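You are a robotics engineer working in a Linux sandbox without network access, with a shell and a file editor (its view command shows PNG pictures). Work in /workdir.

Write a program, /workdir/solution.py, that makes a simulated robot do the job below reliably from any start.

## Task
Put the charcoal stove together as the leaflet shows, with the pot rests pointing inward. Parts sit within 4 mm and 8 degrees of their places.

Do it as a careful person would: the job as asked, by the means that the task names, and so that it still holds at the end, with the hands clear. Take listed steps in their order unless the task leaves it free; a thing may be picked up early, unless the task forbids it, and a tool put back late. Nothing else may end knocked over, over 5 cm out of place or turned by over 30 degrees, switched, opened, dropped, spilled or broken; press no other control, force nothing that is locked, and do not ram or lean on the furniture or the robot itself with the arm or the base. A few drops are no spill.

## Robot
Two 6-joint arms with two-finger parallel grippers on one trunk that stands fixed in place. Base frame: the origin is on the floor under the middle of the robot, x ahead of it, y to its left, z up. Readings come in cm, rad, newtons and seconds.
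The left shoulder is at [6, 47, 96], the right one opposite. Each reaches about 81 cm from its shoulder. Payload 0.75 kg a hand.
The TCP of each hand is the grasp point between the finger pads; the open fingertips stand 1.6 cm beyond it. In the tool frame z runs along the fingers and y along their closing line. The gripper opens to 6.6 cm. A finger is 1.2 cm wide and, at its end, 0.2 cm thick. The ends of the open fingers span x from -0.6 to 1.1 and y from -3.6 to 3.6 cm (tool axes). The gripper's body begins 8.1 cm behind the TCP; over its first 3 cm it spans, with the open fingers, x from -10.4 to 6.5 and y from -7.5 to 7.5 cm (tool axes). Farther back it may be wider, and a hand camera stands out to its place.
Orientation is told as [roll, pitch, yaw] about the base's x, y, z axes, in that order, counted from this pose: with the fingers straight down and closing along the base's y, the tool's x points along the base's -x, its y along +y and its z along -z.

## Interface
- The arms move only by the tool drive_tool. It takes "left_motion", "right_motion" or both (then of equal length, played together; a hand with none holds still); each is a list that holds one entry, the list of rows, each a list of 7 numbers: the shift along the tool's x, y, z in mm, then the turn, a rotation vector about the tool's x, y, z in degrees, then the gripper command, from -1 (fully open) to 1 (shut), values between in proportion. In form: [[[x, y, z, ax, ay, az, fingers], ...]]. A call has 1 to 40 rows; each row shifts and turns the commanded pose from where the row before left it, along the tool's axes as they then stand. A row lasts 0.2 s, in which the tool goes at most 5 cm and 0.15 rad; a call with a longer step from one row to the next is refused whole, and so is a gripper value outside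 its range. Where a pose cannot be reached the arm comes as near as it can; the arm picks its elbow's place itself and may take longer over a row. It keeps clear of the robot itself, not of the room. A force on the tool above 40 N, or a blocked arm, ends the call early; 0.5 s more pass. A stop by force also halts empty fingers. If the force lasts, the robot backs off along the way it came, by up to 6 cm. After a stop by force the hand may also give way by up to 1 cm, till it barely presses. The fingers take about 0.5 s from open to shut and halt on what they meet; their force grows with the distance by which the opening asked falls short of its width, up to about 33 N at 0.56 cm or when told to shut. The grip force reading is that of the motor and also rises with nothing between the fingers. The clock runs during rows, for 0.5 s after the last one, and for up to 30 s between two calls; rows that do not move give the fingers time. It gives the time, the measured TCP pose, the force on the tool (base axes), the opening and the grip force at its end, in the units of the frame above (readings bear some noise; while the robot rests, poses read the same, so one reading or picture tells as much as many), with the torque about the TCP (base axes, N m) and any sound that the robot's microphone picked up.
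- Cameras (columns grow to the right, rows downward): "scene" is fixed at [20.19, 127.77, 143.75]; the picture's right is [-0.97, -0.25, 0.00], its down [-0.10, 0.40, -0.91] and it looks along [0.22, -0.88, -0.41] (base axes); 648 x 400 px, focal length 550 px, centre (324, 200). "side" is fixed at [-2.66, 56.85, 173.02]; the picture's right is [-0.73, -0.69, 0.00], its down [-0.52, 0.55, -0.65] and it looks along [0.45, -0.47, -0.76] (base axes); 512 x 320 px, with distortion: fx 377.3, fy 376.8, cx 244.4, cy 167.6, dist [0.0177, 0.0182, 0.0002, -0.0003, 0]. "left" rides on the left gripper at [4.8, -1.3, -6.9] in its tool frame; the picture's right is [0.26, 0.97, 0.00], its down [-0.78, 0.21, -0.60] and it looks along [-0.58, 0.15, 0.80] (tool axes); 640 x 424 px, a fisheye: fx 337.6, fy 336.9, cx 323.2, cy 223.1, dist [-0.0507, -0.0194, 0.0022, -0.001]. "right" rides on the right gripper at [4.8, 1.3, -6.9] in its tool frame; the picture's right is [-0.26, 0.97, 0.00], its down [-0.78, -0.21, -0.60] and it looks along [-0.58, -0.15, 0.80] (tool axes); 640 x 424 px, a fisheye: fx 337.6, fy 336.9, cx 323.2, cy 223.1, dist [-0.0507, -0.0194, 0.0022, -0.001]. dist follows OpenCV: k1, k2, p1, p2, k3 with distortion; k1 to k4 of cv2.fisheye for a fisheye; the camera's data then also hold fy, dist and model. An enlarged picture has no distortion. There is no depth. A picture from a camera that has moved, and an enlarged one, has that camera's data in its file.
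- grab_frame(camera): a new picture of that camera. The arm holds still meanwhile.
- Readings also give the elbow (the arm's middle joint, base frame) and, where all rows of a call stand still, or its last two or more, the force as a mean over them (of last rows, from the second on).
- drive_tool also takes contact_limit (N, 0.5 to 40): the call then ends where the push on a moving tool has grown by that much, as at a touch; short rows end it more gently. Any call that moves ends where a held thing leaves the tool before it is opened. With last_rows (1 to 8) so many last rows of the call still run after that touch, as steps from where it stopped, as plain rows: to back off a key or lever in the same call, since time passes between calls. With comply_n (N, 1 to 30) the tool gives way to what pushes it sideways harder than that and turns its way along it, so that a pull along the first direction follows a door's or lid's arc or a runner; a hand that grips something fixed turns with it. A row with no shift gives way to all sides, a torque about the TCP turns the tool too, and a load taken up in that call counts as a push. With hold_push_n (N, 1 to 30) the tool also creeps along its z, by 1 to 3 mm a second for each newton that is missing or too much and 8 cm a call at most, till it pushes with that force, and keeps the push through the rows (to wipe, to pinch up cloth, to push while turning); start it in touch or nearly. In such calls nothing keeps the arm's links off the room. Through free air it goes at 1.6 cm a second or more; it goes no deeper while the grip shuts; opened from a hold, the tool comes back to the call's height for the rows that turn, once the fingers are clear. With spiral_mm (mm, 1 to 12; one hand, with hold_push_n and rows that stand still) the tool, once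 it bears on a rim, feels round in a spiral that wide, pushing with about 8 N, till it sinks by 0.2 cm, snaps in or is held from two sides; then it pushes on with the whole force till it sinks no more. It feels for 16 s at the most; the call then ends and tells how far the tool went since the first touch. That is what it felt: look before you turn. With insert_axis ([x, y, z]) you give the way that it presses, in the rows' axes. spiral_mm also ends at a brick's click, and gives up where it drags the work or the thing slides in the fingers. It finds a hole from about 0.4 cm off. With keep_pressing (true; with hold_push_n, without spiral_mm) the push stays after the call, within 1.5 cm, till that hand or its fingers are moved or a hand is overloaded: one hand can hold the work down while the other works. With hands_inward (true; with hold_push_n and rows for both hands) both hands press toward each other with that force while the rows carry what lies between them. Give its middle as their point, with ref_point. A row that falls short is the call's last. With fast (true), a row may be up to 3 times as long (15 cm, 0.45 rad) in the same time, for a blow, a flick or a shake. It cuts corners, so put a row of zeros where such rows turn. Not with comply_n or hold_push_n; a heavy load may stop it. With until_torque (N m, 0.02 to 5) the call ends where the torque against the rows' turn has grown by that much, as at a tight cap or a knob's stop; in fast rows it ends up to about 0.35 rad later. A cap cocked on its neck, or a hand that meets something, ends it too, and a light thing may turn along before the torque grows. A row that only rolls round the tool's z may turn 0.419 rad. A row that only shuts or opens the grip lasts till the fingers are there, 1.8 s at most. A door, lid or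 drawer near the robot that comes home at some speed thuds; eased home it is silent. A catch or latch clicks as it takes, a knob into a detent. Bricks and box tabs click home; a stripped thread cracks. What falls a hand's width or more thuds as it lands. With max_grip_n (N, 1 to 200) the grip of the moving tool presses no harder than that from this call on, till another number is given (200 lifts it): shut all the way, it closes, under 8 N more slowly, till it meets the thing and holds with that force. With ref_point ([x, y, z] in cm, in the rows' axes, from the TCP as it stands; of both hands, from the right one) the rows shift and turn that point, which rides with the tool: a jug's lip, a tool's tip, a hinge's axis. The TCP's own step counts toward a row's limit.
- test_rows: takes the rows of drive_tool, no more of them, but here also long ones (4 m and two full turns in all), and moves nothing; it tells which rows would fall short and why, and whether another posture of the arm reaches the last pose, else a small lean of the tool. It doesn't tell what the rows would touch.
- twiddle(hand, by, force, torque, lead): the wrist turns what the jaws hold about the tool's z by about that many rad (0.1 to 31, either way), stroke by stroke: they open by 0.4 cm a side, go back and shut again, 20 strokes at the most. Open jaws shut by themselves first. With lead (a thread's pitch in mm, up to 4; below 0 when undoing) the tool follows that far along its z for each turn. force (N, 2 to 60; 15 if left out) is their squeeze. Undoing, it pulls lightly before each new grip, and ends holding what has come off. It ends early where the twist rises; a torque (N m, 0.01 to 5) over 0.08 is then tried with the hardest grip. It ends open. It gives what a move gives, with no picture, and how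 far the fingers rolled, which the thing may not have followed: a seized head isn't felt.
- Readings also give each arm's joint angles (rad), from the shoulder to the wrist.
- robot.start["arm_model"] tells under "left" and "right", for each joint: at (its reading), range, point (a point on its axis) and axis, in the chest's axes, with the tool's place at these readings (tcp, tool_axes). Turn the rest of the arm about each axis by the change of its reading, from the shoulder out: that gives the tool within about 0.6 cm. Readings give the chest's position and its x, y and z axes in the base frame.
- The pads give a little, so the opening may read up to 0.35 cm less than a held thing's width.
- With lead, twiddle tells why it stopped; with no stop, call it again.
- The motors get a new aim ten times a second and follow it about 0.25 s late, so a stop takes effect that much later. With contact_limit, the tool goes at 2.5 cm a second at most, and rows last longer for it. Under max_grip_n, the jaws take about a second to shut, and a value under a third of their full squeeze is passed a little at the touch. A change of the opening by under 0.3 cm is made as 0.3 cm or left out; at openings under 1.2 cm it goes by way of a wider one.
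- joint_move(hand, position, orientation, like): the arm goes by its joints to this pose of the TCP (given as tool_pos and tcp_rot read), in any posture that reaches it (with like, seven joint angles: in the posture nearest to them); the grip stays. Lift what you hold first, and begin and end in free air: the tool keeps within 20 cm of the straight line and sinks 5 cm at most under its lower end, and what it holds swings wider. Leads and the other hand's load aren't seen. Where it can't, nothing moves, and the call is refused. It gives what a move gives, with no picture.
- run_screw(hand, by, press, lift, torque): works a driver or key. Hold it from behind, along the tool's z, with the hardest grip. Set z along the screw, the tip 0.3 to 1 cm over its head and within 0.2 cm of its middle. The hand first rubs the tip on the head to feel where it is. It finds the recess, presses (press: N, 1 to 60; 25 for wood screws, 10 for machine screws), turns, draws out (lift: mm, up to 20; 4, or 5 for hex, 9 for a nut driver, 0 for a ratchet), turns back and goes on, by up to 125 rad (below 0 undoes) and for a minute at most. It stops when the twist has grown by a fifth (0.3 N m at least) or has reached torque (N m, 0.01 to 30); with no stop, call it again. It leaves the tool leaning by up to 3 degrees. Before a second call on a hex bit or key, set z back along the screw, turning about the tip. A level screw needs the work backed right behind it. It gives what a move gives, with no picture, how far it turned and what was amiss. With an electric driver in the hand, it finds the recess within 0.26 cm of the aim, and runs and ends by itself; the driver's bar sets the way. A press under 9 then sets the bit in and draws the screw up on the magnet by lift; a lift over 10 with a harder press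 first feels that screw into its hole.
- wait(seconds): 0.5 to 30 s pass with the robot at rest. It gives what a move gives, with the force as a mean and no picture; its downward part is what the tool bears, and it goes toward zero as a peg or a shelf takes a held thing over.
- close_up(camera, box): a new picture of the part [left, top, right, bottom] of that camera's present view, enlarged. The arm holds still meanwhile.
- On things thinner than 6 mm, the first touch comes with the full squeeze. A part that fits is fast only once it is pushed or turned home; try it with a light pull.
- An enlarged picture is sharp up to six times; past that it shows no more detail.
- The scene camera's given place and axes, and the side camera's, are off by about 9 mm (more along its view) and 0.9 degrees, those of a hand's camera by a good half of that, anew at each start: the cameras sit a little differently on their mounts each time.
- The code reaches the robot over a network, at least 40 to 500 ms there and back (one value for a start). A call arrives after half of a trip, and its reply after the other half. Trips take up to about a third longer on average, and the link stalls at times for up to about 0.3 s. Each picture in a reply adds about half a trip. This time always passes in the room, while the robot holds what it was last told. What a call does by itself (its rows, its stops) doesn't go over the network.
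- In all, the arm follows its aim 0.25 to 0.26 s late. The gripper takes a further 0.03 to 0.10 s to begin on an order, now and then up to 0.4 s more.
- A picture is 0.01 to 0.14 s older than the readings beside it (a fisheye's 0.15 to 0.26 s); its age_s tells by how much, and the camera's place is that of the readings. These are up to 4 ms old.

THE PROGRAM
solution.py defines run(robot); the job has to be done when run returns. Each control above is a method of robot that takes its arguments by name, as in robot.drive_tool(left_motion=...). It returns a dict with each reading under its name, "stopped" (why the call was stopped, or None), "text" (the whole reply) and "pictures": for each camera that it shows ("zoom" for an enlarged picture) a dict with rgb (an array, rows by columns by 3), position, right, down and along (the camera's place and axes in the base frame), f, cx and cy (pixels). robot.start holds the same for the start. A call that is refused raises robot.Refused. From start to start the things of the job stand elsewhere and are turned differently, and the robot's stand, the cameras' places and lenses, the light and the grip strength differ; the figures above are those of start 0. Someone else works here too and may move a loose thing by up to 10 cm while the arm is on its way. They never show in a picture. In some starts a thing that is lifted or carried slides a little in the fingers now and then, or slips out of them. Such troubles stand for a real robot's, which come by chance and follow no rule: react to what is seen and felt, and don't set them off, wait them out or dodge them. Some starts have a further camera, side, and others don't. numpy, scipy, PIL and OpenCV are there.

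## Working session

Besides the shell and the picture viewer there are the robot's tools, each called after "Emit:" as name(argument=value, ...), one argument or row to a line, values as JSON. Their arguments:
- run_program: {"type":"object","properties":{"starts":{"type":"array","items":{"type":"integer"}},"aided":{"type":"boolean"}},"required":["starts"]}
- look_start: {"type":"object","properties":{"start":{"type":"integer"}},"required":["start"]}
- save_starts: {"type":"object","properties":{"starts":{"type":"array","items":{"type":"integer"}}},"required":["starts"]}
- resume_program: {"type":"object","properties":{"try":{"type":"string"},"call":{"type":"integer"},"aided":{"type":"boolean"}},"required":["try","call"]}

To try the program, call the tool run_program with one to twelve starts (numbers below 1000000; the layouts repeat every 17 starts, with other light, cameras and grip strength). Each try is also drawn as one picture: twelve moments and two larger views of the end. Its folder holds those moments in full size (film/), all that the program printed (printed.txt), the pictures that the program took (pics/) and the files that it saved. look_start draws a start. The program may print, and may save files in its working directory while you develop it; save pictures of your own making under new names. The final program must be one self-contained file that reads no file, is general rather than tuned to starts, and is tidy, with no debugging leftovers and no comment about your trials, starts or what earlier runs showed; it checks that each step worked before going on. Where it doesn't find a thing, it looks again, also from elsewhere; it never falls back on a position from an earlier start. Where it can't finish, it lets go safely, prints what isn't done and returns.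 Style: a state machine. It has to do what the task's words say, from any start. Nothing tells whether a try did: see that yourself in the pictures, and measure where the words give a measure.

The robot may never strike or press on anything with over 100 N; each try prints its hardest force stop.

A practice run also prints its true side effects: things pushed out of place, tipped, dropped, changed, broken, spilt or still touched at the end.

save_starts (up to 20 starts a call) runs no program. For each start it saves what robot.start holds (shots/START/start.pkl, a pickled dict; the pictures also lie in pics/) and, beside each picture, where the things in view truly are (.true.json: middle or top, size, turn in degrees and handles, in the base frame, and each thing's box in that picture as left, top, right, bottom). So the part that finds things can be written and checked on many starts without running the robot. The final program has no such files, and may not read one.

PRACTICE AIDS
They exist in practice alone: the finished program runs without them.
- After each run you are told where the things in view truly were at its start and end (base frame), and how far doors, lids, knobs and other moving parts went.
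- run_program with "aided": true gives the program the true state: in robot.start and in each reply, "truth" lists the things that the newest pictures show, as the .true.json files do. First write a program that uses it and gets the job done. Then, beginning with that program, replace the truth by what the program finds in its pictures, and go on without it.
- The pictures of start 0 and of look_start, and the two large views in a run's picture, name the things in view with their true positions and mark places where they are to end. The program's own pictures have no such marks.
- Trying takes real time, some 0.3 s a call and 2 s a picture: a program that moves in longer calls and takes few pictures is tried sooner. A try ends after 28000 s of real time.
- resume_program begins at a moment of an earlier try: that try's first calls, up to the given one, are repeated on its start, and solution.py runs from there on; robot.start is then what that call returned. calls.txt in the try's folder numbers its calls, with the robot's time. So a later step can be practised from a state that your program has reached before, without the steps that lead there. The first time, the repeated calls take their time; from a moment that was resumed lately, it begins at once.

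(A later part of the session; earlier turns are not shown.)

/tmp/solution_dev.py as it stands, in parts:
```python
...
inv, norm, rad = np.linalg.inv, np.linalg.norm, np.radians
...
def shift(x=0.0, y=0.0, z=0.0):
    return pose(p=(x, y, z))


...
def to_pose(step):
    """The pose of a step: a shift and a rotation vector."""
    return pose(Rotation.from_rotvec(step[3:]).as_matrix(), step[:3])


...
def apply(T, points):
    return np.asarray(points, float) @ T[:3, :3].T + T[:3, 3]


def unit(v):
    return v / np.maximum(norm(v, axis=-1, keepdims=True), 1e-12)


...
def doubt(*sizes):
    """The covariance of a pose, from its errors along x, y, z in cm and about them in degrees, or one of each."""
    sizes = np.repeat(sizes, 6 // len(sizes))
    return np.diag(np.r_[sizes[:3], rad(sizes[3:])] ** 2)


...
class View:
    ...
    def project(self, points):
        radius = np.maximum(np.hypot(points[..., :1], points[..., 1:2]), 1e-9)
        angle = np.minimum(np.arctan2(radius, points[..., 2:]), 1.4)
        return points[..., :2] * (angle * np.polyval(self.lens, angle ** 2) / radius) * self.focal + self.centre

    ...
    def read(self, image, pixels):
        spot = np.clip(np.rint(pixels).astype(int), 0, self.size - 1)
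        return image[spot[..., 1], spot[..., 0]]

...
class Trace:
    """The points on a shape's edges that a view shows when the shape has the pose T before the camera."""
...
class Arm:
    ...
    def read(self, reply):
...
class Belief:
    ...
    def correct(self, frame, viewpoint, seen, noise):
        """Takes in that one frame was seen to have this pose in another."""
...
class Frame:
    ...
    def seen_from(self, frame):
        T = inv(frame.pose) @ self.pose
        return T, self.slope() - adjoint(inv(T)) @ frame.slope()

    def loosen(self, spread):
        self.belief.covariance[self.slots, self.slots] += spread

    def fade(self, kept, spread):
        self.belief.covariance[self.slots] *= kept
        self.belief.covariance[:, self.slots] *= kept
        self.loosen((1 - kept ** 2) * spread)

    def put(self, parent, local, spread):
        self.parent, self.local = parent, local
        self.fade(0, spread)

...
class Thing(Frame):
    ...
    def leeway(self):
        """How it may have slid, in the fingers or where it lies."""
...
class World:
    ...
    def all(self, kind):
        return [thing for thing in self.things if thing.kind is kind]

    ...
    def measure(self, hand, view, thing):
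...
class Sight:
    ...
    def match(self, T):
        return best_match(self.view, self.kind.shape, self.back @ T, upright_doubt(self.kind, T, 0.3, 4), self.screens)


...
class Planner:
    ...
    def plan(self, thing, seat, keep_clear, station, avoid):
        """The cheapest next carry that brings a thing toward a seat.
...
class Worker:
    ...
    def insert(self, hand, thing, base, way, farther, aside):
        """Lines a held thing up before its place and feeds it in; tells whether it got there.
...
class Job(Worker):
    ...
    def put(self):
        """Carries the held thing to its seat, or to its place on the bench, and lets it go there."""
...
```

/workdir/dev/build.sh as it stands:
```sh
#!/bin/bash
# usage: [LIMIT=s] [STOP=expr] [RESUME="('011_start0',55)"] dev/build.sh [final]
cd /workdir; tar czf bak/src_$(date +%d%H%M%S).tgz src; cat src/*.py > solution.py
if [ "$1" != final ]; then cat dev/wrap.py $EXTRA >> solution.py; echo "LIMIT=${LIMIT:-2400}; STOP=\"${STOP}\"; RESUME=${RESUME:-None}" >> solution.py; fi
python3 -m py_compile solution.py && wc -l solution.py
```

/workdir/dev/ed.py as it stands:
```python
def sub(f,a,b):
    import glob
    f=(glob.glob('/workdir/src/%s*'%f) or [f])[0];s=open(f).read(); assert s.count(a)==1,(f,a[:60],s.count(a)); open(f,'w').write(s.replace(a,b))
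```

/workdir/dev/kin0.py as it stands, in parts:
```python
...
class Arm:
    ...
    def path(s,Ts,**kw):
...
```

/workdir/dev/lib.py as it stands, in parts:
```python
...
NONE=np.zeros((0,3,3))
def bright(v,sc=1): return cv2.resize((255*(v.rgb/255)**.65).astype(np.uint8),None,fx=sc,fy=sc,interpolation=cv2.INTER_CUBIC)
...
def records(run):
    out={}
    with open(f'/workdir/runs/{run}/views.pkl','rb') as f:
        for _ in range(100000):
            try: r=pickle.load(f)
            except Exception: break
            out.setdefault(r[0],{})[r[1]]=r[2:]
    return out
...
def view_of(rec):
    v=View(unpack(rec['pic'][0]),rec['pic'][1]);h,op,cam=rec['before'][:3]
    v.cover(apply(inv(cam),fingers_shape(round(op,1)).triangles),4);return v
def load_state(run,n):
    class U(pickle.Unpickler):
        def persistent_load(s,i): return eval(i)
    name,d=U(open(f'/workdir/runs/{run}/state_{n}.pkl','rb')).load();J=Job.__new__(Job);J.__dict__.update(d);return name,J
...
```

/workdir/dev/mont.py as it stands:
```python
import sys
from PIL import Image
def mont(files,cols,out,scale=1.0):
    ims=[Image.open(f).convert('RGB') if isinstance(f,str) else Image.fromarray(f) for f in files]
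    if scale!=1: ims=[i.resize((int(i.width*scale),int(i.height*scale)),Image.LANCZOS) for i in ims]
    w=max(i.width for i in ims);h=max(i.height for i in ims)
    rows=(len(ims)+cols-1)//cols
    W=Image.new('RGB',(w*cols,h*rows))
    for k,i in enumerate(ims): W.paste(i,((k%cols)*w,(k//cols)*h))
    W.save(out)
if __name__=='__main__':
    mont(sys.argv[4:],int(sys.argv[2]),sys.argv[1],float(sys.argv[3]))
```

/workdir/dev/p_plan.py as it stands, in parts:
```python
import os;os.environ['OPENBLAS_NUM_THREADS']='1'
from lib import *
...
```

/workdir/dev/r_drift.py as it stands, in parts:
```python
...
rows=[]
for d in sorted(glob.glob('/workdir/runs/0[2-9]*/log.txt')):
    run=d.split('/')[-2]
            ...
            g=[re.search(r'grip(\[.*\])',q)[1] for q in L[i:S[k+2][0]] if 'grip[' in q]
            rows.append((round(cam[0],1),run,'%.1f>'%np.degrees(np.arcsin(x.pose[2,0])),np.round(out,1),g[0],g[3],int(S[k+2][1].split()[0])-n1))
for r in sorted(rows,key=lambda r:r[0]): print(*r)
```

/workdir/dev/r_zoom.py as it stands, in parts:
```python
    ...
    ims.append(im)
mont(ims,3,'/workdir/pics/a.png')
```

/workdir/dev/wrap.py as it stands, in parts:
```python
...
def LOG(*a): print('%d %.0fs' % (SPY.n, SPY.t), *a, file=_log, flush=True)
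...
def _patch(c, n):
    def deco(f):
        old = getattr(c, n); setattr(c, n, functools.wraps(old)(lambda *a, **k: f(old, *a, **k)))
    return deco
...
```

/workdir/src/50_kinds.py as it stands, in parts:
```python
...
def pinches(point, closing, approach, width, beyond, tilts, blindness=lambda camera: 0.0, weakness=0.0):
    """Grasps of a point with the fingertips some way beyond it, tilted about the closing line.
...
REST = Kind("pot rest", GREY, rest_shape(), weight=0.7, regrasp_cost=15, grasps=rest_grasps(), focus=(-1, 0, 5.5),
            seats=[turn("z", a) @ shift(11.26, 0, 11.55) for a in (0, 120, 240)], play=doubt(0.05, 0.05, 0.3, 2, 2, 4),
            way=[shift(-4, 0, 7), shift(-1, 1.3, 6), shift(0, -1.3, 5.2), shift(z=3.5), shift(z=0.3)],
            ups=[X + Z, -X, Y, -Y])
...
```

```bash
cd /workdir; sed -i 's/g\[0\],g\[3\]/g[0],g[:4][-1]/' dev/r_drift.py; timeout 550 dev/py r_drift.py 026
```

```text
-2.5 026_start32 2.9> [3.3 3.  3.8 4. ] [0.01 -0.01 -0.36|-1.3 0.5 -0.2] [-0.03 0.01 -0.32|-0.8 0.0 0.1] 25
-1.0 026_start19 2.3> [2.4 2.4 2.3 3.2] [-0.06 0.01 -0.00|0.0 0.5 0.3] [-0.04 0.01 0.03|0.2 -0.5 0.4] 21
-1.0 026_start25 2.3> [ 2.1  2.   1.6  1.6  1.6  1.5 -0.1] [0.19 -0.00 -0.10|-0.7 -1.1 0.1] [0.21 0.02 -0.14|-0.7 -1.0 -0.3] 44
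-1.0 026_start26 2.9> [2.9 2.9 2.7 2.7 2.8 2.9 2. ] [-0.12 0.00 0.01|1.3 -0.4 0.4] [-0.09 0.00 -0.03|1.6 -1.5 0.5] 60
-1.0 026_start28 2.8> [3.2 3.4 3.3 3.2 3.4] [-0.14 -0.00 -0.09|-0.7 0.4 0.2] [-0.10 -0.01 -0.11|-0.8 -0.1 0.3] 25
-1.0 026_start30 2.6> [2.6 2.7 2.7 2.7 3.4] [0.02 -0.01 -0.12|-0.6 0.5 -0.3] [0.02 0.00 -0.09|-0.3 -0.2 -0.2] 26
-1.0 026_start33 2.9> [2.7 3.  3.4 3.1 3.1 3.  3.  3. ] [0.04 -0.01 -0.05|-0.8 0.5 -0.3] [0.09 -0.03 -0.09|-1.0 0.2 0.1] 21
-1.0 029_start38 2.9> [4.4 4.1 3.7 3.9 3.5 2.7] [-0.01 -0.03 -0.16|0.0 -0.9 -0.2] [0.01 -0.05 -0.20|-0.3 -0.8 0.1] 30
-1.0 030_start34 2.9> [2.6 2.5 2.6 2.7 2.7 3.8] [-0.03 -0.01 -0.03|-1.0 1.1 -0.1] [0.02 -0.02 -0.07|-0.8 0.7 0.2] 23
-1.0 030_start38 2.9> [3.4 4.3 4.  2.8] [0.05 -0.02 -0.03|-1.0 -1.4 -0.5] [0.09 -0.04 -0.01|-0.9 -1.5 -0.3] 29
-1.0 032_start44 2.4> [2.6 2.6 2.5 2.4 1.3] [0.00 0.01 0.03|-0.4 -0.7 -0.1] [-0.03 0.01 0.03|-0.1 -0.2 0.1] 35
-1.0 032_start47 2.9> [3.  3.5 3.9 4.1 4.3 3.3] [0.04 -0.02 -0.01|-0.6 -0.7 -0.6] [0.05 -0.04 0.01|-0.6 -0.6 -0.3] 20
-1.0 039_start60 2.9> [3.  3.  3.1 3.3] [-0.09 -0.02 -0.07|0.6 0.0 0.1] [-0.09 -0.00 -0.05|1.4 -1.8 0.1] 98
-0.8 026_start15 3.5> [3.  3.2 3.3 3.2 3.2 2.9 2.7 4.1] [-0.04 -0.03 -0.03|-0.5 1.0 0.4] [0.04 -0.04 -0.10|-0.3 0.5 0.1] 33
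0.7 026_start15 3.2> [2.6 2.5 2.2 2.2 2.2 2.6] [-0.02 0.00 0.04|-1.0 1.0 -0.1] [-0.02 0.00 0.05|-0.7 1.6 -0.4] 18
0.7 026_start29 3.0> [2.9 3.2 3.5 2.1] [0.04 0.00 0.08|-0.3 -1.1 -0.5] [0.04 0.00 0.08|-0.3 -1.1 -0.5] 2
0.7 026_start31 3.5> [3.5 3.3 3.3 3.  2.9 1.1] [0.03 0.02 0.07|1.0 -1.3 0.8] [-0.00 0.01 0.01|0.7 -0.9 0.5] 43
0.7 026_start32 3.0> [3.7 3.4 3.1 4. ] [0.00 -0.00 -0.36|-1.4 0.8 -0.7] [0.01 0.01 -0.39|-1.2 0.7 -0.9] 22
0.7 026_start33 2.9> [3.1 3.2 2.3 2.1] [0.02 -0.01 -0.06|-1.2 -1.4 -0.8] [0.01 -0.02 -0.08|-0.8 -1.1 -1.3] 18
0.7 027_start12 2.7> [2.6 2.5 2.4 3.4] [-0.09 0.01 -0.22|-0.6 1.1 -0.2] [-0.05 0.01 -0.25|-0.6 0.3 0.2] 21
0.7 027_start3 2.5> [2.5 2.5 2.2 2.2 2.2] [0.18 -0.00 0.02|0.6 0.4 0.3] [-0.01 -0.02 0.22|0.2 5.2 0.2] 21
0.7 029_start41 2.2> [2.1 2.1 2.1 1.9] [-0.04 0.00 0.04|-0.7 0.2 -0.2] [-0.14 0.03 0.10|-1.2 -2.2 -1.6] 92
0.7 030_start35 2.3> [2.4 2.1 1.8 2.  6. ] [-0.09 0.00 -0.03|0.1 4.8 -0.5] [-0.08 0.00 0.03|0.3 4.3 -0.3] 20
0.7 030_start42 2.2> [2.  2.1 1.8 2.8] [0.08 0.03 -0.12|-0.5 1.2 -0.3] [0.06 0.02 -0.11|-0.3 2.3 0.1] 27
0.7 032_start44 2.2> [2.3 2.2 2.3 2.  3.7] [0.05 0.03 -0.10|0.4 2.1 0.3] [0.07 0.06 -0.11|0.6 2.0 0.1] 24
0.7 039_start60 2.2> [2.1 1.9 2.2 2.4] [-0.17 -0.01 -0.03|0.9 0.8 -0.0] [-0.17 0.02 -0.06|1.2 0.8 0.2] 38
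0.7 039_start67 2.8> [3.  2.9 2.2 2.1 2.  0.1] [-0.08 -0.00 0.04|-0.1 -1.4 -0.0] [-0.04 -0.00 0.01|-0.3 -1.8 0.1] 51
0.7 039_start67 2.3> [ 2.5  2.1  1.7  1.1  0.6 -1.3] [-0.17 -0.00 0.14|-0.0 -2.1 0.1] [-0.19 -0.00 0.14|-0.1 -2.0 -0.0] 98
2.0 039_start67 2.8> [2.7 2.4 2.3 1.9 3. ] [-0.04 0.00 -0.34|-0.7 2.0 -0.3] [-0.03 -0.01 -0.34|-0.7 1.9 0.1] 18
2.3 026_start15 3.3> [2.9 2.6 2.5 2.6 3.4] [-0.05 -0.00 -0.05|-1.2 1.4 -0.2] [-0.03 -0.02 -0.07|-1.1 1.1 -0.2] 25
2.3 026_start25 2.8> [1.8 1.1 1.  2.4] [0.01 0.02 -0.38|-1.0 1.8 -0.4] [0.02 0.01 -0.40|-0.9 1.8 -0.2] 19
2.3 026_start26 3.2> [3.5 3.4 3.2 3.1 2.6 2.3 5.8] [-0.23 0.00 -0.23|-0.1 3.5 0.3] [-0.38 -0.03 -0.15|1.1 7.4 1.2] 28
2.3 026_start26 2.9> [2.4 2.2 2.1 1.8 5.2] [-0.15 0.02 -0.33|-0.5 3.7 0.4] [-0.20 -0.00 -0.37|-0.8 4.5 0.4] 19
2.3 026_start28 3.1> [3.4 2.8 2.4 2.3 2.1 4.9] [0.05 0.02 -0.19|0.2 2.8 0.1] [0.08 0.00 -0.17|0.2 2.1 0.3] 27
2.3 026_start28 2.9> [2.9 2.2 2.1 2.1 2.  1.9 3.3] [0.21 0.04 -0.06|-0.7 1.6 0.2] [0.22 0.05 -0.06|-0.4 1.3 -0.2] 22
2.3 026_start29 2.7> [3.1 3.4 3.5 3.5 3.4 3.5 3.5 3.2] [0.05 -0.00 0.08|-0.2 -0.1 -0.4] [0.08 -0.01 0.08|-0.1 -0.5 -0.2] 20
2.3 026_start32 2.9> [2.9 2.5 2.4 2.2 2.7] [0.02 0.00 -0.28|-0.8 1.0 -0.3] [0.05 0.00 -0.33|-0.8 0.8 -0.1] 23
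2.3 026_start33 2.4> [2.3 2.2 2.  1.8 1.8 1.7 4.1] [0.17 -0.01 0.05|0.0 3.0 -0.2] [0.18 -0.02 0.02|-0.1 3.2 -0.1] 28
2.3 027_start3 3.0> [4.6 5.2 4.4 3.5] [0.09 0.03 -0.10|0.1 -1.7 -0.1] [0.08 0.03 -0.11|0.3 -1.3 -0.4] 18
2.3 029_start38 2.9> [2.7 2.5 2.4 2.5 2.9] [0.03 -0.01 0.01|-0.9 0.7 -0.3] [0.05 -0.03 -0.02|-0.8 0.6 -0.4] 35
2.3 030_start34 2.3> [2.5 2.5 2.6 2.7 2.5 2.4 3.8] [0.03 -0.02 -0.01|-1.1 1.3 -0.1] [0.02 -0.02 0.03|-0.7 2.7 -0.3] 24
2.3 030_start38 2.7> [2.7 2.4 2.5 3.4] [-0.14 -0.01 0.03|-1.0 0.5 -0.4] [-0.12 -0.02 0.03|-0.8 0.4 -0.7] 26
2.3 032_start47 2.7> [2.6 2.7 2.3 3.5] [0.04 -0.01 -0.10|-0.9 1.0 -0.4] [0.06 -0.03 -0.12|-0.9 1.0 -0.6] 35
2.3 039_start60 2.5> [2.9 2.4 2.2 2.1 2.9] [-0.02 0.02 -0.14|-0.8 0.7 0.4] [-0.00 0.00 -0.17|-1.1 0.8 0.3] 20
2.3 039_start60 2.3> [2.8 2.  1.5 1.5 4.9] [0.03 -0.01 0.12|0.1 4.2 -0.2] [0.07 -0.01 -0.03|0.1 3.7 -0.0] 21
3.8 026_start19 2.7> [3.  3.  2.6 2.5 2.4 3.3] [-0.03 0.01 0.06|-0.9 0.2 -0.5] [-0.01 0.00 0.03|-0.7 -0.1 -0.2] 22
3.8 026_start25 2.6> [2.5 2.2 1.9 4.2] [-0.02 0.01 -0.22|-0.2 2.9 -0.6] [-0.01 0.00 -0.24|-0.3 2.8 -0.3] 18
3.8 026_start29 2.5> [3.1 2.9 2.7 2.8] [0.20 -0.01 -0.27|-1.0 0.4 -0.1] [0.19 -0.01 -0.25|-0.8 0.4 -0.2] 20
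3.8 026_start31 3.5> [3.6 3.5 3.  3.1] [0.08 0.01 -0.18|-0.6 -0.2 -0.0] [0.10 0.02 -0.19|-0.5 -0.6 0.0] 22
3.8 026_start31 3.3> [3.3 3.1 2.6 2.7] [0.07 0.00 -0.15|-0.0 0.0 -0.2] [0.09 -0.00 -0.15|0.1 -0.5 -0.0] 20
3.8 027_start12 1.5> [4.2 3.8 3.3 2.9 3.3] [0.13 -0.00 -0.18|-0.4 1.0 -0.4] [0.13 -0.01 0.03|-0.1 4.8 -0.3] 18
3.8 027_start3 3.0> [2.7 2.5 2.3 2.8] [0.03 0.01 -0.08|-0.5 0.5 -0.5] [0.04 -0.00 -0.10|-0.5 0.4 -0.0] 20
3.8 029_start38 2.9> [2.9 2.5 2.3 3.8] [0.07 -0.02 -0.18|-0.8 1.4 -0.1] [0.08 -0.03 -0.20|-0.8 1.3 0.3] 18
3.8 030_start34 2.8> [2.6 2.3 1.9 1.8 1.7 4.6] [-0.04 -0.02 -0.12|-0.4 3.4 -0.2] [-0.01 -0.02 -0.18|-0.4 3.0 0.1] 24
3.8 030_start35 2.7> [2.6 2.4 2.1 2.5] [-0.00 -0.00 -0.08|-0.9 0.8 -0.2] [0.01 -0.00 -0.02|-0.1 4.7 -0.3] 21
3.8 030_start35 3.0> [2.9 2.8 2.6 2.4 3.3] [0.11 -0.00 -0.05|-0.3 0.9 -0.6] [0.11 -0.00 -0.04|-0.3 0.9 -1.0] 18
3.8 030_start38 3.0> [2.7 2.5 2.3 3.7] [0.10 -0.02 -0.01|-0.7 1.5 -0.3] [0.12 -0.02 -0.04|-0.6 1.5 -0.1] 18
3.8 030_start42 2.6> [2.7 2.6 2.1 2.6] [0.11 0.01 -0.18|-0.9 0.3 -0.4] [0.12 0.01 -0.21|-0.7 0.2 -0.4] 18
3.8 030_start42 2.8> [2.5 2.3 2.  2.7] [0.02 0.01 -0.12|-1.0 0.7 -0.2] [0.04 0.01 -0.14|-0.8 0.5 -0.1] 18
3.8 032_start44 2.8> [2.9 2.7 2.5 2.3 2.2 3.2] [0.22 -0.00 -0.46|-1.2 1.4 -0.1] [0.23 0.00 -0.42|-0.6 3.0 -0.2] 18
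3.8 032_start47 3.2> [3.1 2.5 2.3 2.2 3.2] [-0.12 -0.01 0.28|-1.0 0.7 -0.2] [-0.09 -0.02 0.22|-1.1 0.5 0.0] 24
```

```bash
cd /workdir; cat > /tmp/e.py <<'E'
import sys;sys.path.insert(0,'/workdir/dev')
from ed import sub
sub('50','''    """The camera sees the socket only from outside the peg."""
    def blindness(camera):
        return 6.0 * (camera[0] < 0) + 100 * max(camera[2] - 0.3, 0) ** 2

    grasps = []
    for x in (-0.7, -2.4):
        grasps += pinches((x, 0, 5.85), Y, -Z, 1.2, 0.5, range(-40, 51, 10), blindness, -x / 2)
''','''    """The camera sees the socket and the peg's tip only from outside the peg."""
    def blindness(x, camera):
        end_on = x + camera @ (4.45, 0, -8) < 1.5
        return (8.0 if camera[0] < 0 else 2.0 * end_on) + 100 * max(camera[2] - 0.3, 0) ** 2

    grasps = []
    for x in (-0.7, -2.4):
        grasps += pinches((x, 0, 5.85), Y, -Z, 1.2, 0.5, range(-40, 51, 10), functools.partial(blindness, x), -x / 2)
''')
sub('80','''        Its aim is off by some cm, farther from the camera and aside, to make up for what the pictures get wrong.
        """
        entry, end = way[-2:]
        along = unit((end - entry)[:3, 3])
        sight = apply(entry, thing.kind.middle) - (inv(base.pose) @ hand.camera.pose)[:3, 3]
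        across = unit(np.cross(along, sight))
        entry = shift(*farther * np.cross(across, along) + aside * across) @ entry
''','''        To make up for what the pictures get wrong, its aim is off by some cm: farther from the camera's side, which
        is how it can swing in the fingers, and aside.
        """
        entry, end = way[-2:]
        along = unit((end - entry)[:3, 3])
        away = unit(np.cross(along, (entry @ inv(thing.local))[:3, 1]))
        entry = shift(*farther * away + aside * np.cross(away, along)) @ entry
''')
sub('90','''    AIMS = [(0, 0), (-0.15, 0), (0.15, 0), (0, 0.2), (0, -0.2), (-0.35, 0), (0.35, 0)]''',
'''    AIMS = [(0, 0), (0.15, 0), (-0.15, 0), (0.4, 0), (0, 0.2), (0, -0.2), (0.65, 0), (-0.35, 0)]''')
E
python3 /tmp/e.py; cat >> dev/wrap.py <<'E'
@_patch(Worker, 'insert')
def _(old, J, h, x, base, way, *a): r = old(J, h, x, base, way, *a); LOG('INSERT', x.kind.name, a, r); return r
E
(timeout 500 dev/py p_plan.py 0 1 2 3 4 5 6 7 8 > /tmp/b0.txt &  timeout 500 dev/py p_plan.py 9 10 11 12 13 14 15 16 > /tmp/b1.txt; wait); cat /tmp/b0.txt /tmp/b1.txt;  LIMIT=1500 RESUME="('039_start67',446)" dev/build.sh
```

```text
0 pR1 sR1 gL8*(37,20 0) B(38,-4,36)5 gL0 lL3 lL5 lL10 rR0[2] rR1[2] rR5[-1] 15s
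1 pR0 sR1 B(36,-4,36)1 gL0 lL3 lL6 lL9 rR0[4] rR0[4] rR4[-1] 14s
2 pR2 sR1 B(38,-6,-45)3 gL2 lL4 lL6 lL8 rR1[2] rR1[2] rR5[-1] 8s
3 gR10*(44,-54 0) pR1 sR1 B(38,-6,-45)1 gR0 lL3 lL7 lL7 rR0[4] rR1[2] rR4[-1] 11s
4 pR0 sR1 B(36,-4,-45)1 gL1 lL3 lL6 lL7 rR0[4] rR1[4] rR4[-1] 7s
5 gR10*(44,-54 0) pR0 sR1 B(38,-6,-45)1 gR0 lL3 lL6 lL9 rR0[4] rR1[2] rR4[-1] 12s
6 gL9*(31,21 0) pR2 sR1 B(36,-4,36)1 gL0 lL3 lL6 lL9 rR0[4] rR0[2] rR4[-1] 15s
7 gL9*(32,48 0) pR2 sR1 B(36,-2,36)1 gL0 lL3 lL5 lL9 rR0[4] rR2[2] rR5[-1] 13s
8 gR9*(46,-52 0) pR16*(32,-14 0) pL0 sR1 B(36,-8,-45)1 gR0 lL3 lL8 lL14*(56,18 0) lL6 rR0[4] rR0[4] rR3[1] 17s
9 pR0 sR1 B(36,-4,36)1 gL0 lL4 lL6 lL9 rR0[4] rR0[4] rR4[-1] 16s
10 gR9*(34,-50 0) pR1 sR1 B(36,-8,-45)2 gR0 lL3 lL6 lL8 rR0[4] rR1[4] rR3[1] 12s
11 pR1 sR3 B(38,-4,36)3 gL0 lL4 lL5 lL10 rR0[2] rR1[2] rR5[-1] 16s
12 pR1 sR1 B(36,-6,-45)1 gL1 lL3 lL6 lL9 rR0[4] rR0[4] rR3[1] 13s
13 pR1 sR1 B(36,-4,36)1 gL0 lL3 lL5 lL9 rR0[4] rR0[4] rR4[-1] 15s
14 gL8*(31,21 0) pR7 sR1 B(36,-4,36)1 gL0 lL3 lL6 lL9 rR0[4] rR0[4] rR4[-1] 17s
15 gR10*(56,-54 0) pR0 sR1 B(44,-8,27)5 gR0 lL3 lL7 lL18*(40,20 0) lR9 rR2[2] rR4[2] rR7[-1] 18s
16 gL9*(40,26 0) pR1 sR3 B(38,-4,-36)2 gL1 lL3 lL5 lL15*(61,32 0) lL7 rR0[2] rR3[2] rR6[-1] 15s
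2555 solution.py
```

Emit:
resume_program(
  try="039_start67",
  call=446,
  aided=true,
)

```text
start 67: the program ran to its end; ended at 955 s after 89 calls; force stops 0; side effects: none; picture: runs/041_start67/film.png
truly, at the start (base frame, cm): ash pan middle [38.5, -9.5, 75.2], turned 6.0 degrees; air shutter middle [42.0, -30.0, 78.9], turned -90.0 degrees; cast grate middle [35.8, 14.4, 75.2], turned 142.0 degrees; clay lining middle [67.8, 26.9, 77.8], turned -92.0 degrees; clay lining middle [60.0, 37.8, 77.8], turned -84.0 degrees; clay lining middle [46.7, 56.0, 77.8], turned 22.0 degrees; pot rest middle [58.4, -19.0, 78.5], turned 0.0 degrees; pot rest middle [58.4, -25.0, 78.5], turned 0.0 degrees; pot rest middle [58.4, -31.0, 78.5], turned 0.0 degrees; stove body middle [58.5, 5.0, 81.3], turned -90.0 degrees
truly, at the end (base frame, cm): ash pan middle [32.5, -8.3, 77.4], turned -91.0 degrees; air shutter middle [27.5, -8.0, 79.9], turned -91.0 degrees; cast grate middle [40.0, -8.5, 83.2], turned 89.0 degrees; clay lining middle [43.0, -14.0, 86.4], turned -62.0 degrees; clay lining middle [33.6, -8.2, 86.4], turned 179.0 degrees; clay lining middle [43.2, -2.6, 86.4], turned 61.0 degrees; pot rest middle [35.5, -15.7, 88.7], turned -121.0 degrees; pot rest middle [35.8, -0.8, 88.7], turned 119.0 degrees; pot rest middle [48.5, -8.5, 88.7], turned -1.0 degrees
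The stove is put together.
```

```bash
cd /workdir; grep -E "STATE pick|INSERT|TROUBLE|CHECK|!!" runs/041_start67/log.txt; grep "grip\[" runs/041_start67/log.txt | sed -n '1p;3p;8p' ; LIMIT=1500 RESUME="('039_start60',375)" dev/build.sh
```

```text
446 0s STATE pick (0 real 1 cpu) pot rest right to body [-4. -8. 15.] cost 3.3 at [ 58.7 -19.2  78.3] tilt 3 [-2.8  0.   7. ]
479 854s INSERT pot rest (0, 0) True
486 866s CHECK pot rest 1 [-0.05 -0.04 -0.06|1.0 -1.0 -0.5]
486 866s CHECK pot rest 2 [-0.12 0.03 -0.08|0.1 -2.1 -0.4]
486 866s STATE pick (60 real 4 cpu) pot rest right to body [ 9.  0. 15.] cost 3.3 at [ 58.7 -31.2  78.2] tilt 22 [-1.4  0.   6.8]
518 913s INSERT pot rest (0, 0) True
527 930s CHECK pot rest 0 [-0.11 0.03 -0.13|-0.7 -1.8 0.2]
527 930s CHECK pot rest 1 [-0.05 -0.05 -0.11|1.0 -0.9 -0.5]
527 930s CHECK pot rest 2 [-0.10 -0.01 -0.10|0.6 -1.7 -0.3]
463 829s    see r pot rest True [0.87] [0.17 -0.05 0.18|-1.0 -1.7 0.4] grip[0.03 -0.00 -0.02|-1.0 1.7 -0.4]
467 839s    see r pot rest True [0.87] [0.00 0.01 -0.01|0.1 0.0 -0.1] grip[0.04 -0.01 -0.01|-1.0 1.7 -0.1]
477 851s    see r pot rest True [0.84] [0.00 0.00 0.01|0.0 -0.0 0.0] grip[0.04 -0.01 -0.02|-0.9 1.6 -0.0]
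2555 solution.py
```

Emit:
resume_program(
  try="039_start60",
  call=375,
  aided=true,
)

```text
start 60: the program ran to its end; ended at 998 s after 218 calls; force stops 0; side effects: none; picture: runs/042_start60/film.png
truly, at the start (base frame, cm): ash pan middle [32.2, -14.1, 75.2], turned 178.0 degrees; air shutter middle [37.0, -35.0, 78.9], turned -90.0 degrees; cast grate middle [33.7, 22.2, 75.2], turned -81.0 degrees; clay lining middle [59.7, 24.6, 77.8], turned 103.0 degrees; clay lining middle [62.4, 38.6, 77.8], turned -96.0 degrees; clay lining middle [36.3, 46.2, 77.8], turned 158.0 degrees; pot rest middle [53.4, -24.0, 78.5], turned 0.0 degrees; pot rest middle [53.4, -30.0, 78.5], turned 0.0 degrees; pot rest middle [53.4, -36.0, 78.5], turned 0.0 degrees; stove body middle [53.5, 0.0, 81.3], turned -90.0 degrees
truly, at the end (base frame, cm): ash pan middle [30.0, -7.3, 77.4], turned -54.0 degrees; air shutter middle [26.0, -10.3, 79.9], turned 126.0 degrees; cast grate middle [36.0, -3.1, 83.2], turned 126.0 degrees; clay lining middle [41.9, -6.0, 86.4], turned -24.0 degrees; clay lining middle [30.8, -7.0, 86.4], turned -143.0 degrees; clay lining middle [35.5, 3.2, 86.4], turned 96.0 degrees; pot rest middle [43.1, 1.8, 88.7], turned 36.0 degrees; pot rest middle [36.9, -11.7, 88.7], turned -84.0 degrees; pot rest middle [28.3, 0.4, 88.7], turned 156.0 degrees
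Trouble: the pot rest doesn't go in
Not fitted: grate
```

```bash
cd /workdir; grep -E "STATE|INSERT|TROUBLE|CHECK|REVIEW|!!" runs/042_start60/log.txt; tail -3 runs/039_start60/printed.txt; grep -E "CHECK grate|REVIEW" runs/039_start60/log.txt; grep "grip\[" runs/042_start60/log.txt | awk '{print $1,$8,$(NF-4),$(NF-3),$(NF-2),$(NF-1),$NF}' | sed -n '1~5p' | head -40
```

```text
375 0s STATE choose (408 real 1 cpu)
375 0s STATE pick (408 real 1 cpu) pot rest right to body [ 9.  0. 15.] cost 3.8 at [ 52.6 -25.1  78.5] tilt 23 [-3.1  0.   6.8]
386 713s STATE put (422 real 2 cpu)
400 735s INSERT pot rest (0, 0) False
412 749s INSERT pot rest (0.15, 0) False
430 771s INSERT pot rest (-0.15, 0) False
442 785s INSERT pot rest (0.4, 0) False
450 796s INSERT pot rest (0, 0.2) False
462 810s INSERT pot rest (0, -0.2) False
474 825s INSERT pot rest (0.65, 0) False
484 838s INSERT pot rest (-0.35, 0) False
484 838s TROUBLE the pot rest doesn't go in
484 838s STATE recover (579 real 8 cpu)
485 840s STATE check (583 real 8 cpu)
485 840s STATE choose (583 real 8 cpu)
485 840s STATE put (583 real 8 cpu)
499 859s INSERT pot rest (0, 0) False
507 869s INSERT pot rest (0.15, 0) False
515 879s INSERT pot rest (-0.15, 0) False
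525 891s INSERT pot rest (0.4, 0) False
549 920s INSERT pot rest (0, 0.2) False
565 939s INSERT pot rest (0, -0.2) False
575 952s INSERT pot rest (0.65, 0) True
577 956s STATE check (740 real 14 cpu)
584 969s CHECK pot rest 1 [-0.02 0.05 0.06|-0.6 -0.4 -0.3]
584 969s CHECK pot rest 2 [-0.09 -0.04 -0.04|1.0 -1.7 -0.4]
584 969s CHECK pot rest 0 [-0.09 0.04 -0.22|-0.7 -1.6 -0.1]
584 969s STATE choose (748 real 16 cpu)
584 969s STATE review (748 real 16 cpu)
590 983s REVIEW lining 1 [-0.00 0.02 0.10|0.3 0.1 1.7]
590 983s REVIEW lining 2 [-0.18 -0.16 0.05|0.3 -0.2 0.5]
590 983s REVIEW lining 0 [-0.14 -0.03 0.06|-0.3 0.2 -0.2]
590 983s REVIEW grate 0 [-0.01 -0.06 -0.40|0.7 0.8 0.0]
590 983s REVIEW ash pan 0 [-0.02 0.15 0.01|0.0 0.2 -0.2]
590 983s REVIEW shutter 0 [0.11 0.13 0.09|-0.3 -0.1 0.0]
590 983s REVIEW pot rest 1 [-0.04 0.05 -0.05|0.1 -0.7 -0.8]
590 983s REVIEW pot rest 2 [-0.08 -0.07 0.05|1.5 -1.9 -0.4]
590 983s REVIEW pot rest 0 [-0.11 0.03 -0.05|-0.5 -1.7 -0.1]
590 983s STATE check (757 real 18 cpu)
592 989s CHECK grate 0 [0.01 -0.04 -0.41|0.8 0.9 0.0]
592 989s STATE choose (760 real 18 cpu)
Trouble: the pot rest doesn't go in
Trouble: the pot rest doesn't go in
The stove is put together.
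180 352s CHECK grate 0 [0.05 -0.08 -0.10|-0.6 0.0 0.4]
722 1152s REVIEW lining 1 [-0.02 0.00 0.12|0.2 -0.0 1.6]
722 1152s REVIEW lining 2 [-0.19 -0.15 0.06|0.2 -0.1 0.6]
722 1152s REVIEW lining 0 [-0.13 -0.04 0.07|-0.1 0.2 -0.2]
722 1152s REVIEW grate 0 [0.02 -0.10 -0.14|-0.4 -0.3 0.3]
722 1152s REVIEW ash pan 0 [-0.02 0.18 0.01|0.0 0.1 0.2]
722 1152s REVIEW shutter 0 [0.09 0.11 0.13|-0.3 0.0 -0.1]
722 1152s REVIEW pot rest 1 [-0.05 0.05 0.06|-0.2 -0.8 -0.2]
722 1152s REVIEW pot rest 2 [-0.09 -0.06 0.05|0.7 -1.9 0.2]
722 1152s REVIEW pot rest 0 [-0.10 0.02 -0.05|-0.1 -1.5 -0.3]
386 [0.87] grip[-0.02 -0.02 0.03|0.7 0.3 0.2]
396 [0.81] grip[-0.02 0.00 0.08|1.4 -2.9 0.1]
406 [0.85] grip[-0.13 -0.02 0.15|2.0 -5.4 0.9]
416 [0.8] grip[-0.14 -0.03 0.15|2.7 -7.5 1.3]
426 [0.8] grip[-0.13 -0.03 0.17|2.7 -8.8 1.0]
436 [0.82] grip[-0.12 -0.02 0.17|2.8 -9.8 0.8]
446 [0.83] grip[-0.09 -0.01 0.08|2.8 -11.3 0.6]
456 [0.84] grip[-0.09 -0.01 0.09|2.4 -11.3 0.4]
466 [0.82] grip[-0.08 -0.01 0.08|2.2 -11.4 0.3]
476 [0.86] grip[-0.09 -0.02 0.12|2.0 -13.0 0.4]
487 [0.87] grip[-0.04 -0.01 0.02|-0.3 3.1 0.3]
497 [0.85] grip[-0.05 0.00 0.00|-0.0 4.3 0.2]
507 [0.82] grip[-0.02 0.02 -0.11|-0.1 3.1 -0.2]
517 [0.86] grip[-0.05 0.02 -0.09|-0.2 5.4 0.2]
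527 [0.8] grip[0.03 0.01 -0.17|-0.5 -1.2 0.0]
537 [0.84] grip[0.07 0.01 -0.17|-0.3 -3.6 0.2]
547 [0.67] grip[0.04 -0.01 -0.12|-0.4 -0.5 -0.1]
557 [0.82] grip[0.01 0.02 -0.10|0.1 7.5 -0.5]
567 [0.87] grip[0.00 0.01 -0.07|0.1 8.5 -0.3]
```

```bash
cd /workdir; cat > dev/r_show.py <<'E'
"""r_show.py run n... : the held rest with its estimate"""
from lib import *
R=records(sys.argv[1]);ims=[]
for n in map(int,sys.argv[2:]):
    n=max(k for k in R if k<=n and 'pic' in R[k]);rec=R[n];v=view_of(rec);h,op,cam,T,things=rec.get('after',rec['before'])
    i=min((i for i,t in enumerate(things) if t[0]=='pot rest'),key=lambda i:norm(apply(things[i][2],(0,0,6))));G=things[i][2]
    im=bright(v,3);t=Trace(v,REST.shape,G,NONE,3000)
    for u,w in np.rint((t.pixels[::2]+.5)*3-.5).astype(int): cv2.circle(im,(int(u),int(w)),1,(255,0,0),-1)
    for u,w in np.rint((v.project(apply(G,np.array([(x,y,0) for x in (-.49,.49) for y in (-.49,.49)])))+.5)*3).astype(int): cv2.circle(im,(int(u),int(w)),3,(0,255,0),-1)
    c=(t.pixels.max(0)+t.pixels.min(0))*1.5;y=int(max(c[1]-450,0));im=im[y:y+850,int(c[0])-160:int(c[0])+160].copy();cv2.putText(im,'%d %s'%(n,inv(G)[:3,3].round(1)),(4,16),0,.55,(255,255,0),1);ims.append(im)
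mont(ims,len(ims),'/workdir/pics/a.png')
E
dev/py r_show.py 042_start60 386 396 446 476 487 567
```

```text
(no output)
```

View /workdir/pics/a.png

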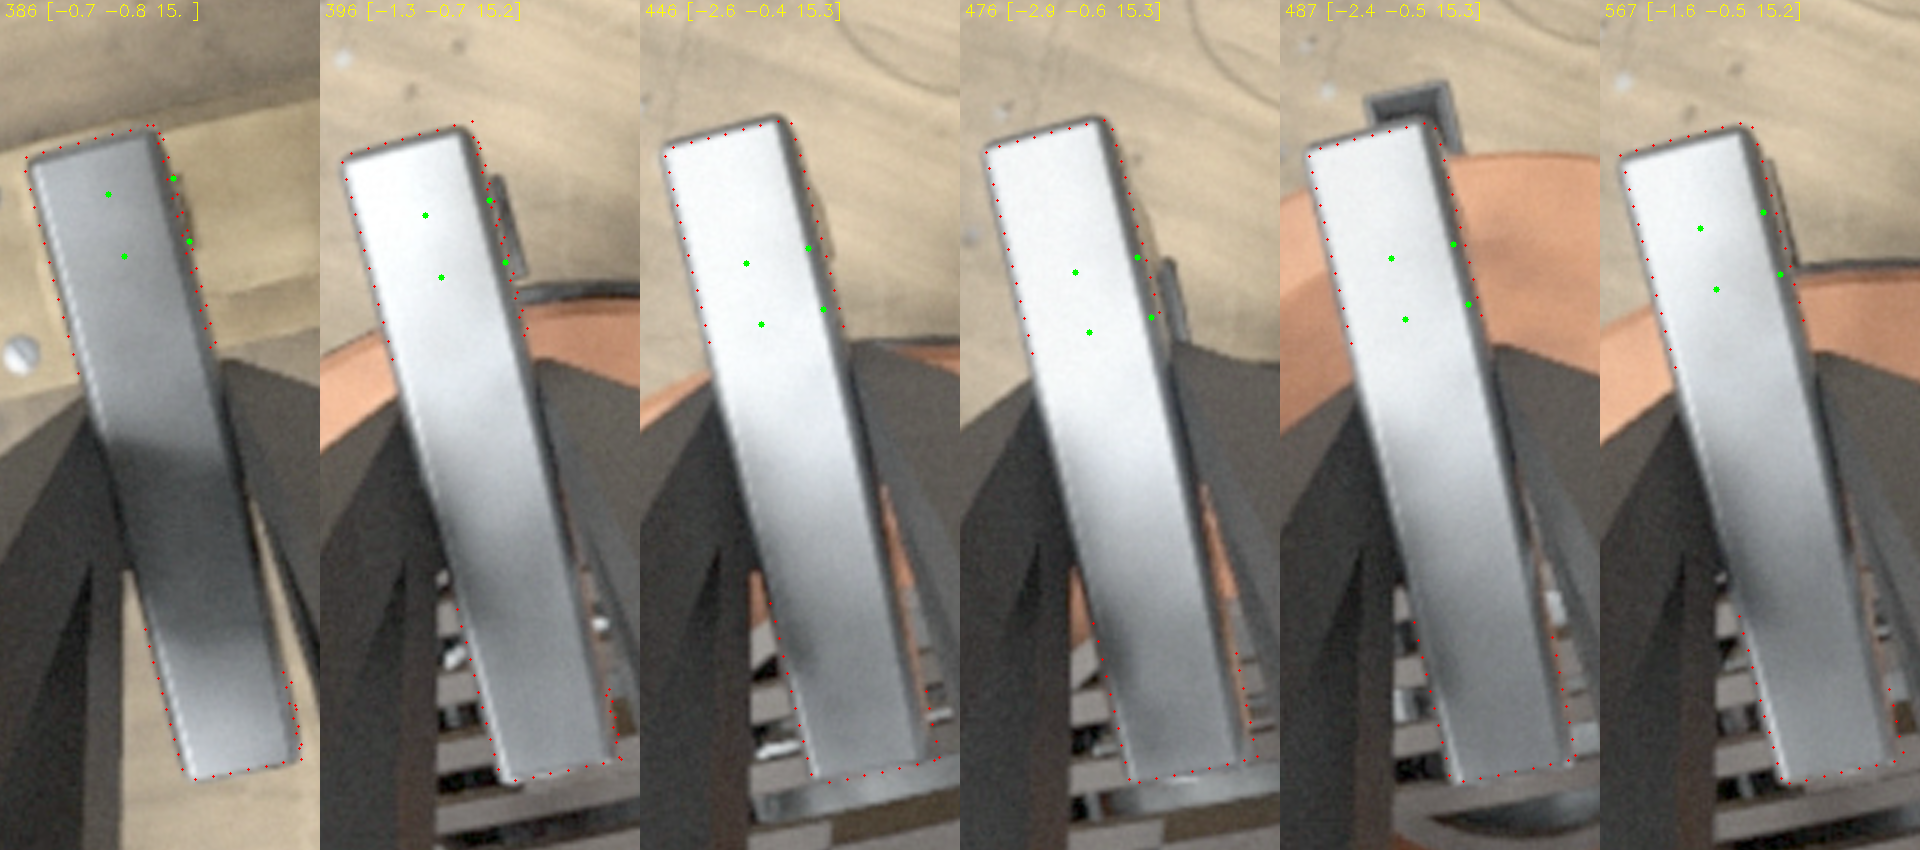

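```bash
cd /workdir; cat > /tmp/e.py <<'E'
import sys;sys.path.insert(0,'/workdir/dev')
from ed import sub
sub('60','''        spread = inv(match.information + inv(about_middle(doubt(3, 20))))
        self.belief.correct(thing, hand.camera, match.pose @ to_pose(spread @ match.gradient),
                            2 * spread + about_middle(self.MATCH_NOISE))
''','''        spread = inv(match.information + inv(about_middle(doubt(3, 20))))
        noise = 2 * spread + about_middle(self.MATCH_NOISE)
        if thing.kind is REST and down_the_peg(inv(match.pose)[:3, 3]):
            noise += np.outer(spread[4], spread[4]) / spread[4, 4] ** 2
        self.belief.correct(thing, hand.camera, match.pose @ to_pose(spread @ match.gradient), noise)
''')
sub('50','''def rest_grasps():
    """The camera sees the socket and the peg's tip only from outside the peg."""
    def blindness(x, camera):
        end_on = x + camera @ (4.45, 0, -8) < 1.5
        return (8.0 if camera[0] < 0 else 2.0 * end_on) + 100 * max(camera[2] - 0.3, 0) ** 2
''','''def down_the_peg(eye):
    """Whether a pot rest's arm hides its peg from a place, so that a picture doesn't tell how it is pitched."""
    return (abs(eye - (-3, 0, 16)) < (4.7, 2.5, 8)).all()


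def rest_grasps():
    """The camera sees the socket only from outside the peg."""
    def blindness(x, camera):
        end_on = down_the_peg(np.array([x + camera @ (4.45, 0, -8), 0, 14]))
        return (8.0 if camera[0] < 0 else 2.0 * end_on) + 100 * max(camera[2] - 0.3, 0) ** 2
''')
E
python3 /tmp/e.py; cat > dev/r_replay.py <<'E'
"""replays the pictures of rests held end-on; prints the tip's shift (mm, outward) from the estimate before the grip"""
import os;os.environ['OPENBLAS_NUM_THREADS']='1'
from lib import *
import lib,re
new=lib.down_the_peg
for d in sorted(glob.glob('/workdir/runs/0[2-9]*/log.txt')):
    run=d.split('/')[-2]
    if run<'026' or run[:3]=='040': continue
    L=open(d).read().split('\n');S=[(i,l) for i,l in enumerate(L) if ' STATE ' in l];R=None
    for k,(i,l) in enumerate(S[:-2]):
        if not('STATE pick' in l and 'pot rest' in l and 'to body' in l and 'STATE put' in S[k+1][1]): continue
        n1,n2=int(S[k+1][1].split()[0]),int(S[k+2][1].split()[0])
        try: J=load_state(run,n1)[1]
        except Exception: continue
        cam=apply(J.plan.grasp,(4.8,0,-6.9))[0]
        if cam>1.5 or n2-n1<5: continue
        R=R or records(run);out=[]
        for rule in (lambda e:False,new):
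            lib.down_the_peg=rule;J=load_state(run,n1)[1];W=J.world;h=J.plan.hand;x=J.plan.thing
            W.screens=lambda *a:NONE;A=min((t for kk,r,t in R[n1]['before'][4] if kk=='pot rest'),key=lambda t:norm(apply(t,6*Z)))
            x.put(h,h.camera.local@A,0*np.eye(6));x.loosen(.3*x.leeway());h.camera.fade(0,doubt(.001,.001));tr=[]
            for n in range(n1,min(n2,n1+60)):
                if n in R and 'pic' in R[n]:
                    x.loosen(.003*x.leeway());W.measure(h,view_of(R[n]),x);tr.append(10*(inv(A)@x.seen_from(h.camera)[0])[0,3])
            out.append(' '.join('%4.0f'%t for t in np.array(tr)[[0,3,6,-1]]))
        print('%4.1f %.1f %s %3d'%(cam,J.plan.grasp[0,3],run,n2-n1),*out,sep='  |',flush=True)
E
timeout 570 dev/py r_replay.py
```

```text
 0.7 -1.4 026_start15  18  |   1    2    2    2  |   1    2    2    2
-0.8 -1.6 026_start15  33  |   1    1    1    0  |   0    0    0    1
-1.0 -3.1 026_start19  21  |   0   -0   -1    0  |   0    0    0    4
-1.0 -3.1 026_start25  44  |  -1   -2   -2   -2  |  -0   -1   -1   -1
-1.0 -3.1 026_start26  60  |  -1   -3   -4    2  |  -1   -2   -3    1
 0.7 -1.4 026_start26  32  |   0   -0    0    1  |   1    1    1    1
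-1.0 -3.1 026_start28  25  |   0    0    0   -1  |  -1   -1   -1   -2
-2.5 -3.3 026_start29  18  |   2    1    1    1  |   2    1    2    3
-1.0 -3.1 026_start30  26  |   1   -0   -1   -1  |   1    0    0   -0
 0.7 -1.4 026_start31  43  |  -1   -1   -1   -2  |  -1   -1   -2   -3
 0.7 -1.4 026_start32  22  |   2    2    2    2  |   1    1    1    1
-2.5 -3.3 026_start32  25  |  -2   -3   -3   -4  |  -1   -1   -2   -2
 0.7 -1.4 026_start33  18  |   2    2    2    2  |   2    3    3    2
-1.0 -3.1 026_start33  21  |   1    1    1    1  |   2    2    2    2
 0.7 -1.4 027_start12  21  |   2    1    1    1  |   1    0    0    0
 0.7 -1.4 027_start3  21  |   0    4    4    4  |   0    4    5    5
-1.0 -3.1 029_start38  30  |  -0   -0   -0    0  |   0   -0   -0    0
 0.7 -1.4 029_start41  92  |   1    4    4    2  |   1    4    4    1
-1.0 -3.1 030_start34  23  |   1    1    1    1  |   2    1    1    0
 0.7 -1.4 030_start35  20  |   4    4    4    4  |   4    4    4    4
-1.0 -3.1 030_start38  29  |  -1   -1   -1   -1  |  -0   -0   -0   -1
 0.7 -1.4 030_start42  27  |   2    3    3    3  |   1    2    2    2
 0.7 -1.4 032_start44  24  |   1    2    2    2  |   1    2    2    2
-1.0 -3.1 032_start44  35  |  -1   -0   -1   -0  |  -0    0   -0   -0
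-1.0 -3.1 032_start47  20  |  -1   -1   -1   -0  |   0   -0   -0    0
-1.0 -3.1 039_start60  98  |   1   -1   -1   -2  |   0   -1   -2   -6
 0.7 -1.4 039_start60  38  |   1    1    1   -2  |   1    1    1   -1
 0.7 -1.4 039_start67  51  |  -1   -1   -1   -1  |  -1   -1   -2   -4
 0.7 -1.4 039_start67  98  |  -2   -2   -2   -2  |  -1   -2   -2   -2
-2.5 -3.3 039_start67  22  |   0    2    2    2  |   1    0    0    0
 0.7 -1.4 041_start67  22  |  -1   -1   -1   -1  |  -1   -1   -1   -1
-1.0 -3.1 042_start60  98  |   0   -2   -3  -11  |  -1   -2   -3   -7
```

```bash
cd /workdir; cat > /tmp/e.py <<'E'
import sys;sys.path.insert(0,'/workdir/dev')
from ed import sub
sub('60','''        noise = 2 * spread + about_middle(self.MATCH_NOISE)
        if thing.kind is REST and down_the_peg(inv(match.pose)[:3, 3]):
            noise += np.outer(spread[4], spread[4]) / spread[4, 4] ** 2
        self.belief.correct(thing, hand.camera, match.pose @ to_pose(spread @ match.gradient), noise)
''','''        self.belief.correct(thing, hand.camera, match.pose @ to_pose(spread @ match.gradient),
                            2 * spread + about_middle(self.MATCH_NOISE))
''')
sub('60','''            return None
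        spread = slope @''','''            return None
        if thing.kind is REST and down_the_peg(inv(guess)[:3, 3]):
            self.belief.correct(thing, hand.camera, guess, self.SAME_PITCH)
        spread = slope @''')
sub('60','''    MATCH_NOISE = doubt(0.015, 0.3)
''','''    MATCH_NOISE = doubt(0.015, 0.3)
    SAME_PITCH = doubt(99, 99, 99, 99, 0.05, 99)  # for a sight that can't tell a pitch: it is kept as it is believed
''')
E
python3 /tmp/e.py; timeout 570 dev/py r_replay.py
```

```text
 0.7 -1.4 026_start15  18  |   1    2    2    2  |   1    1    1    1
-0.8 -1.6 026_start15  33  |   1    1    1    0  |   0    1    1    1
-1.0 -3.1 026_start19  21  |   0   -0   -1    0  |   0    0    0   -3
-1.0 -3.1 026_start25  44  |  -1   -2   -2   -2  |  -0   -0   -0   -0
-1.0 -3.1 026_start26  60  |  -1   -3   -4    2  |  -0   -0   -0   -1
 0.7 -1.4 026_start26  32  |   0   -0    0    1  |   0   -0   -0   -0
-1.0 -3.1 026_start28  25  |   0    0    0   -1  |   0    0    0   -0
-2.5 -3.3 026_start29  18  |   2    1    1    1  |   1    1    1    1
-1.0 -3.1 026_start30  26  |   1   -0   -1   -1  |   0    0    0    0
 0.7 -1.4 026_start31  43  |  -1   -1   -1   -2  |   1    0   -0   -0
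 0.7 -1.4 026_start32  22  |   2    2    2    2  |   1    1    1    1
-2.5 -3.3 026_start32  25  |  -2   -3   -3   -4  |  -2   -3   -3   -3
 0.7 -1.4 026_start33  18  |   2    2    2    2  |   2    2    2    2
-1.0 -3.1 026_start33  21  |   1    1    1    1  |   1    1    1    1
 0.7 -1.4 027_start12  21  |   2    1    1    1  |   0    0    0    1
 0.7 -1.4 027_start3  21  |   0    4    4    4  |  -1    6    6    6
-1.0 -3.1 029_start38  30  |  -0   -0   -0    0  |   0    0    0    0
 0.7 -1.4 029_start41  92  |   1    4    4    2  |   1    4    4    4
-1.0 -3.1 030_start34  23  |   1    1    1    1  |   0    0    0    0
 0.7 -1.4 030_start35  20  |   4    4    4    4  |   0    4    4    4
-1.0 -3.1 030_start38  29  |  -1   -1   -1   -1  |   0    1    1    1
 0.7 -1.4 030_start42  27  |   2    3    3    3  |   1    1    1    1
 0.7 -1.4 032_start44  24  |   1    2    2    2  |   1    1    1    1
-1.0 -3.1 032_start44  35  |  -1   -0   -1   -0  |   0   -0   -0   -0
-1.0 -3.1 032_start47  20  |  -1   -1   -1   -0  |  -0    0    0    0
-1.0 -3.1 039_start60  98  |   1   -1   -1   -2  |   0    0    0   -0
 0.7 -1.4 039_start60  38  |   1    1    1   -2  |   1    1    1    1
 0.7 -1.4 039_start67  51  |  -1   -1   -1   -1  |  -0   -0   -0   -0
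 0.7 -1.4 039_start67  98  |  -2   -2   -2   -2  |  -0   -0   -0   -0
-2.5 -3.3 039_start67  22  |   0    2    2    2  |   0    0    0    0
 0.7 -1.4 041_start67  22  |  -1   -1   -1   -1  |   0    0    0    0
-1.0 -3.1 042_start60  98  |   0   -2   -3  -11  |   0    0    0   -0
```

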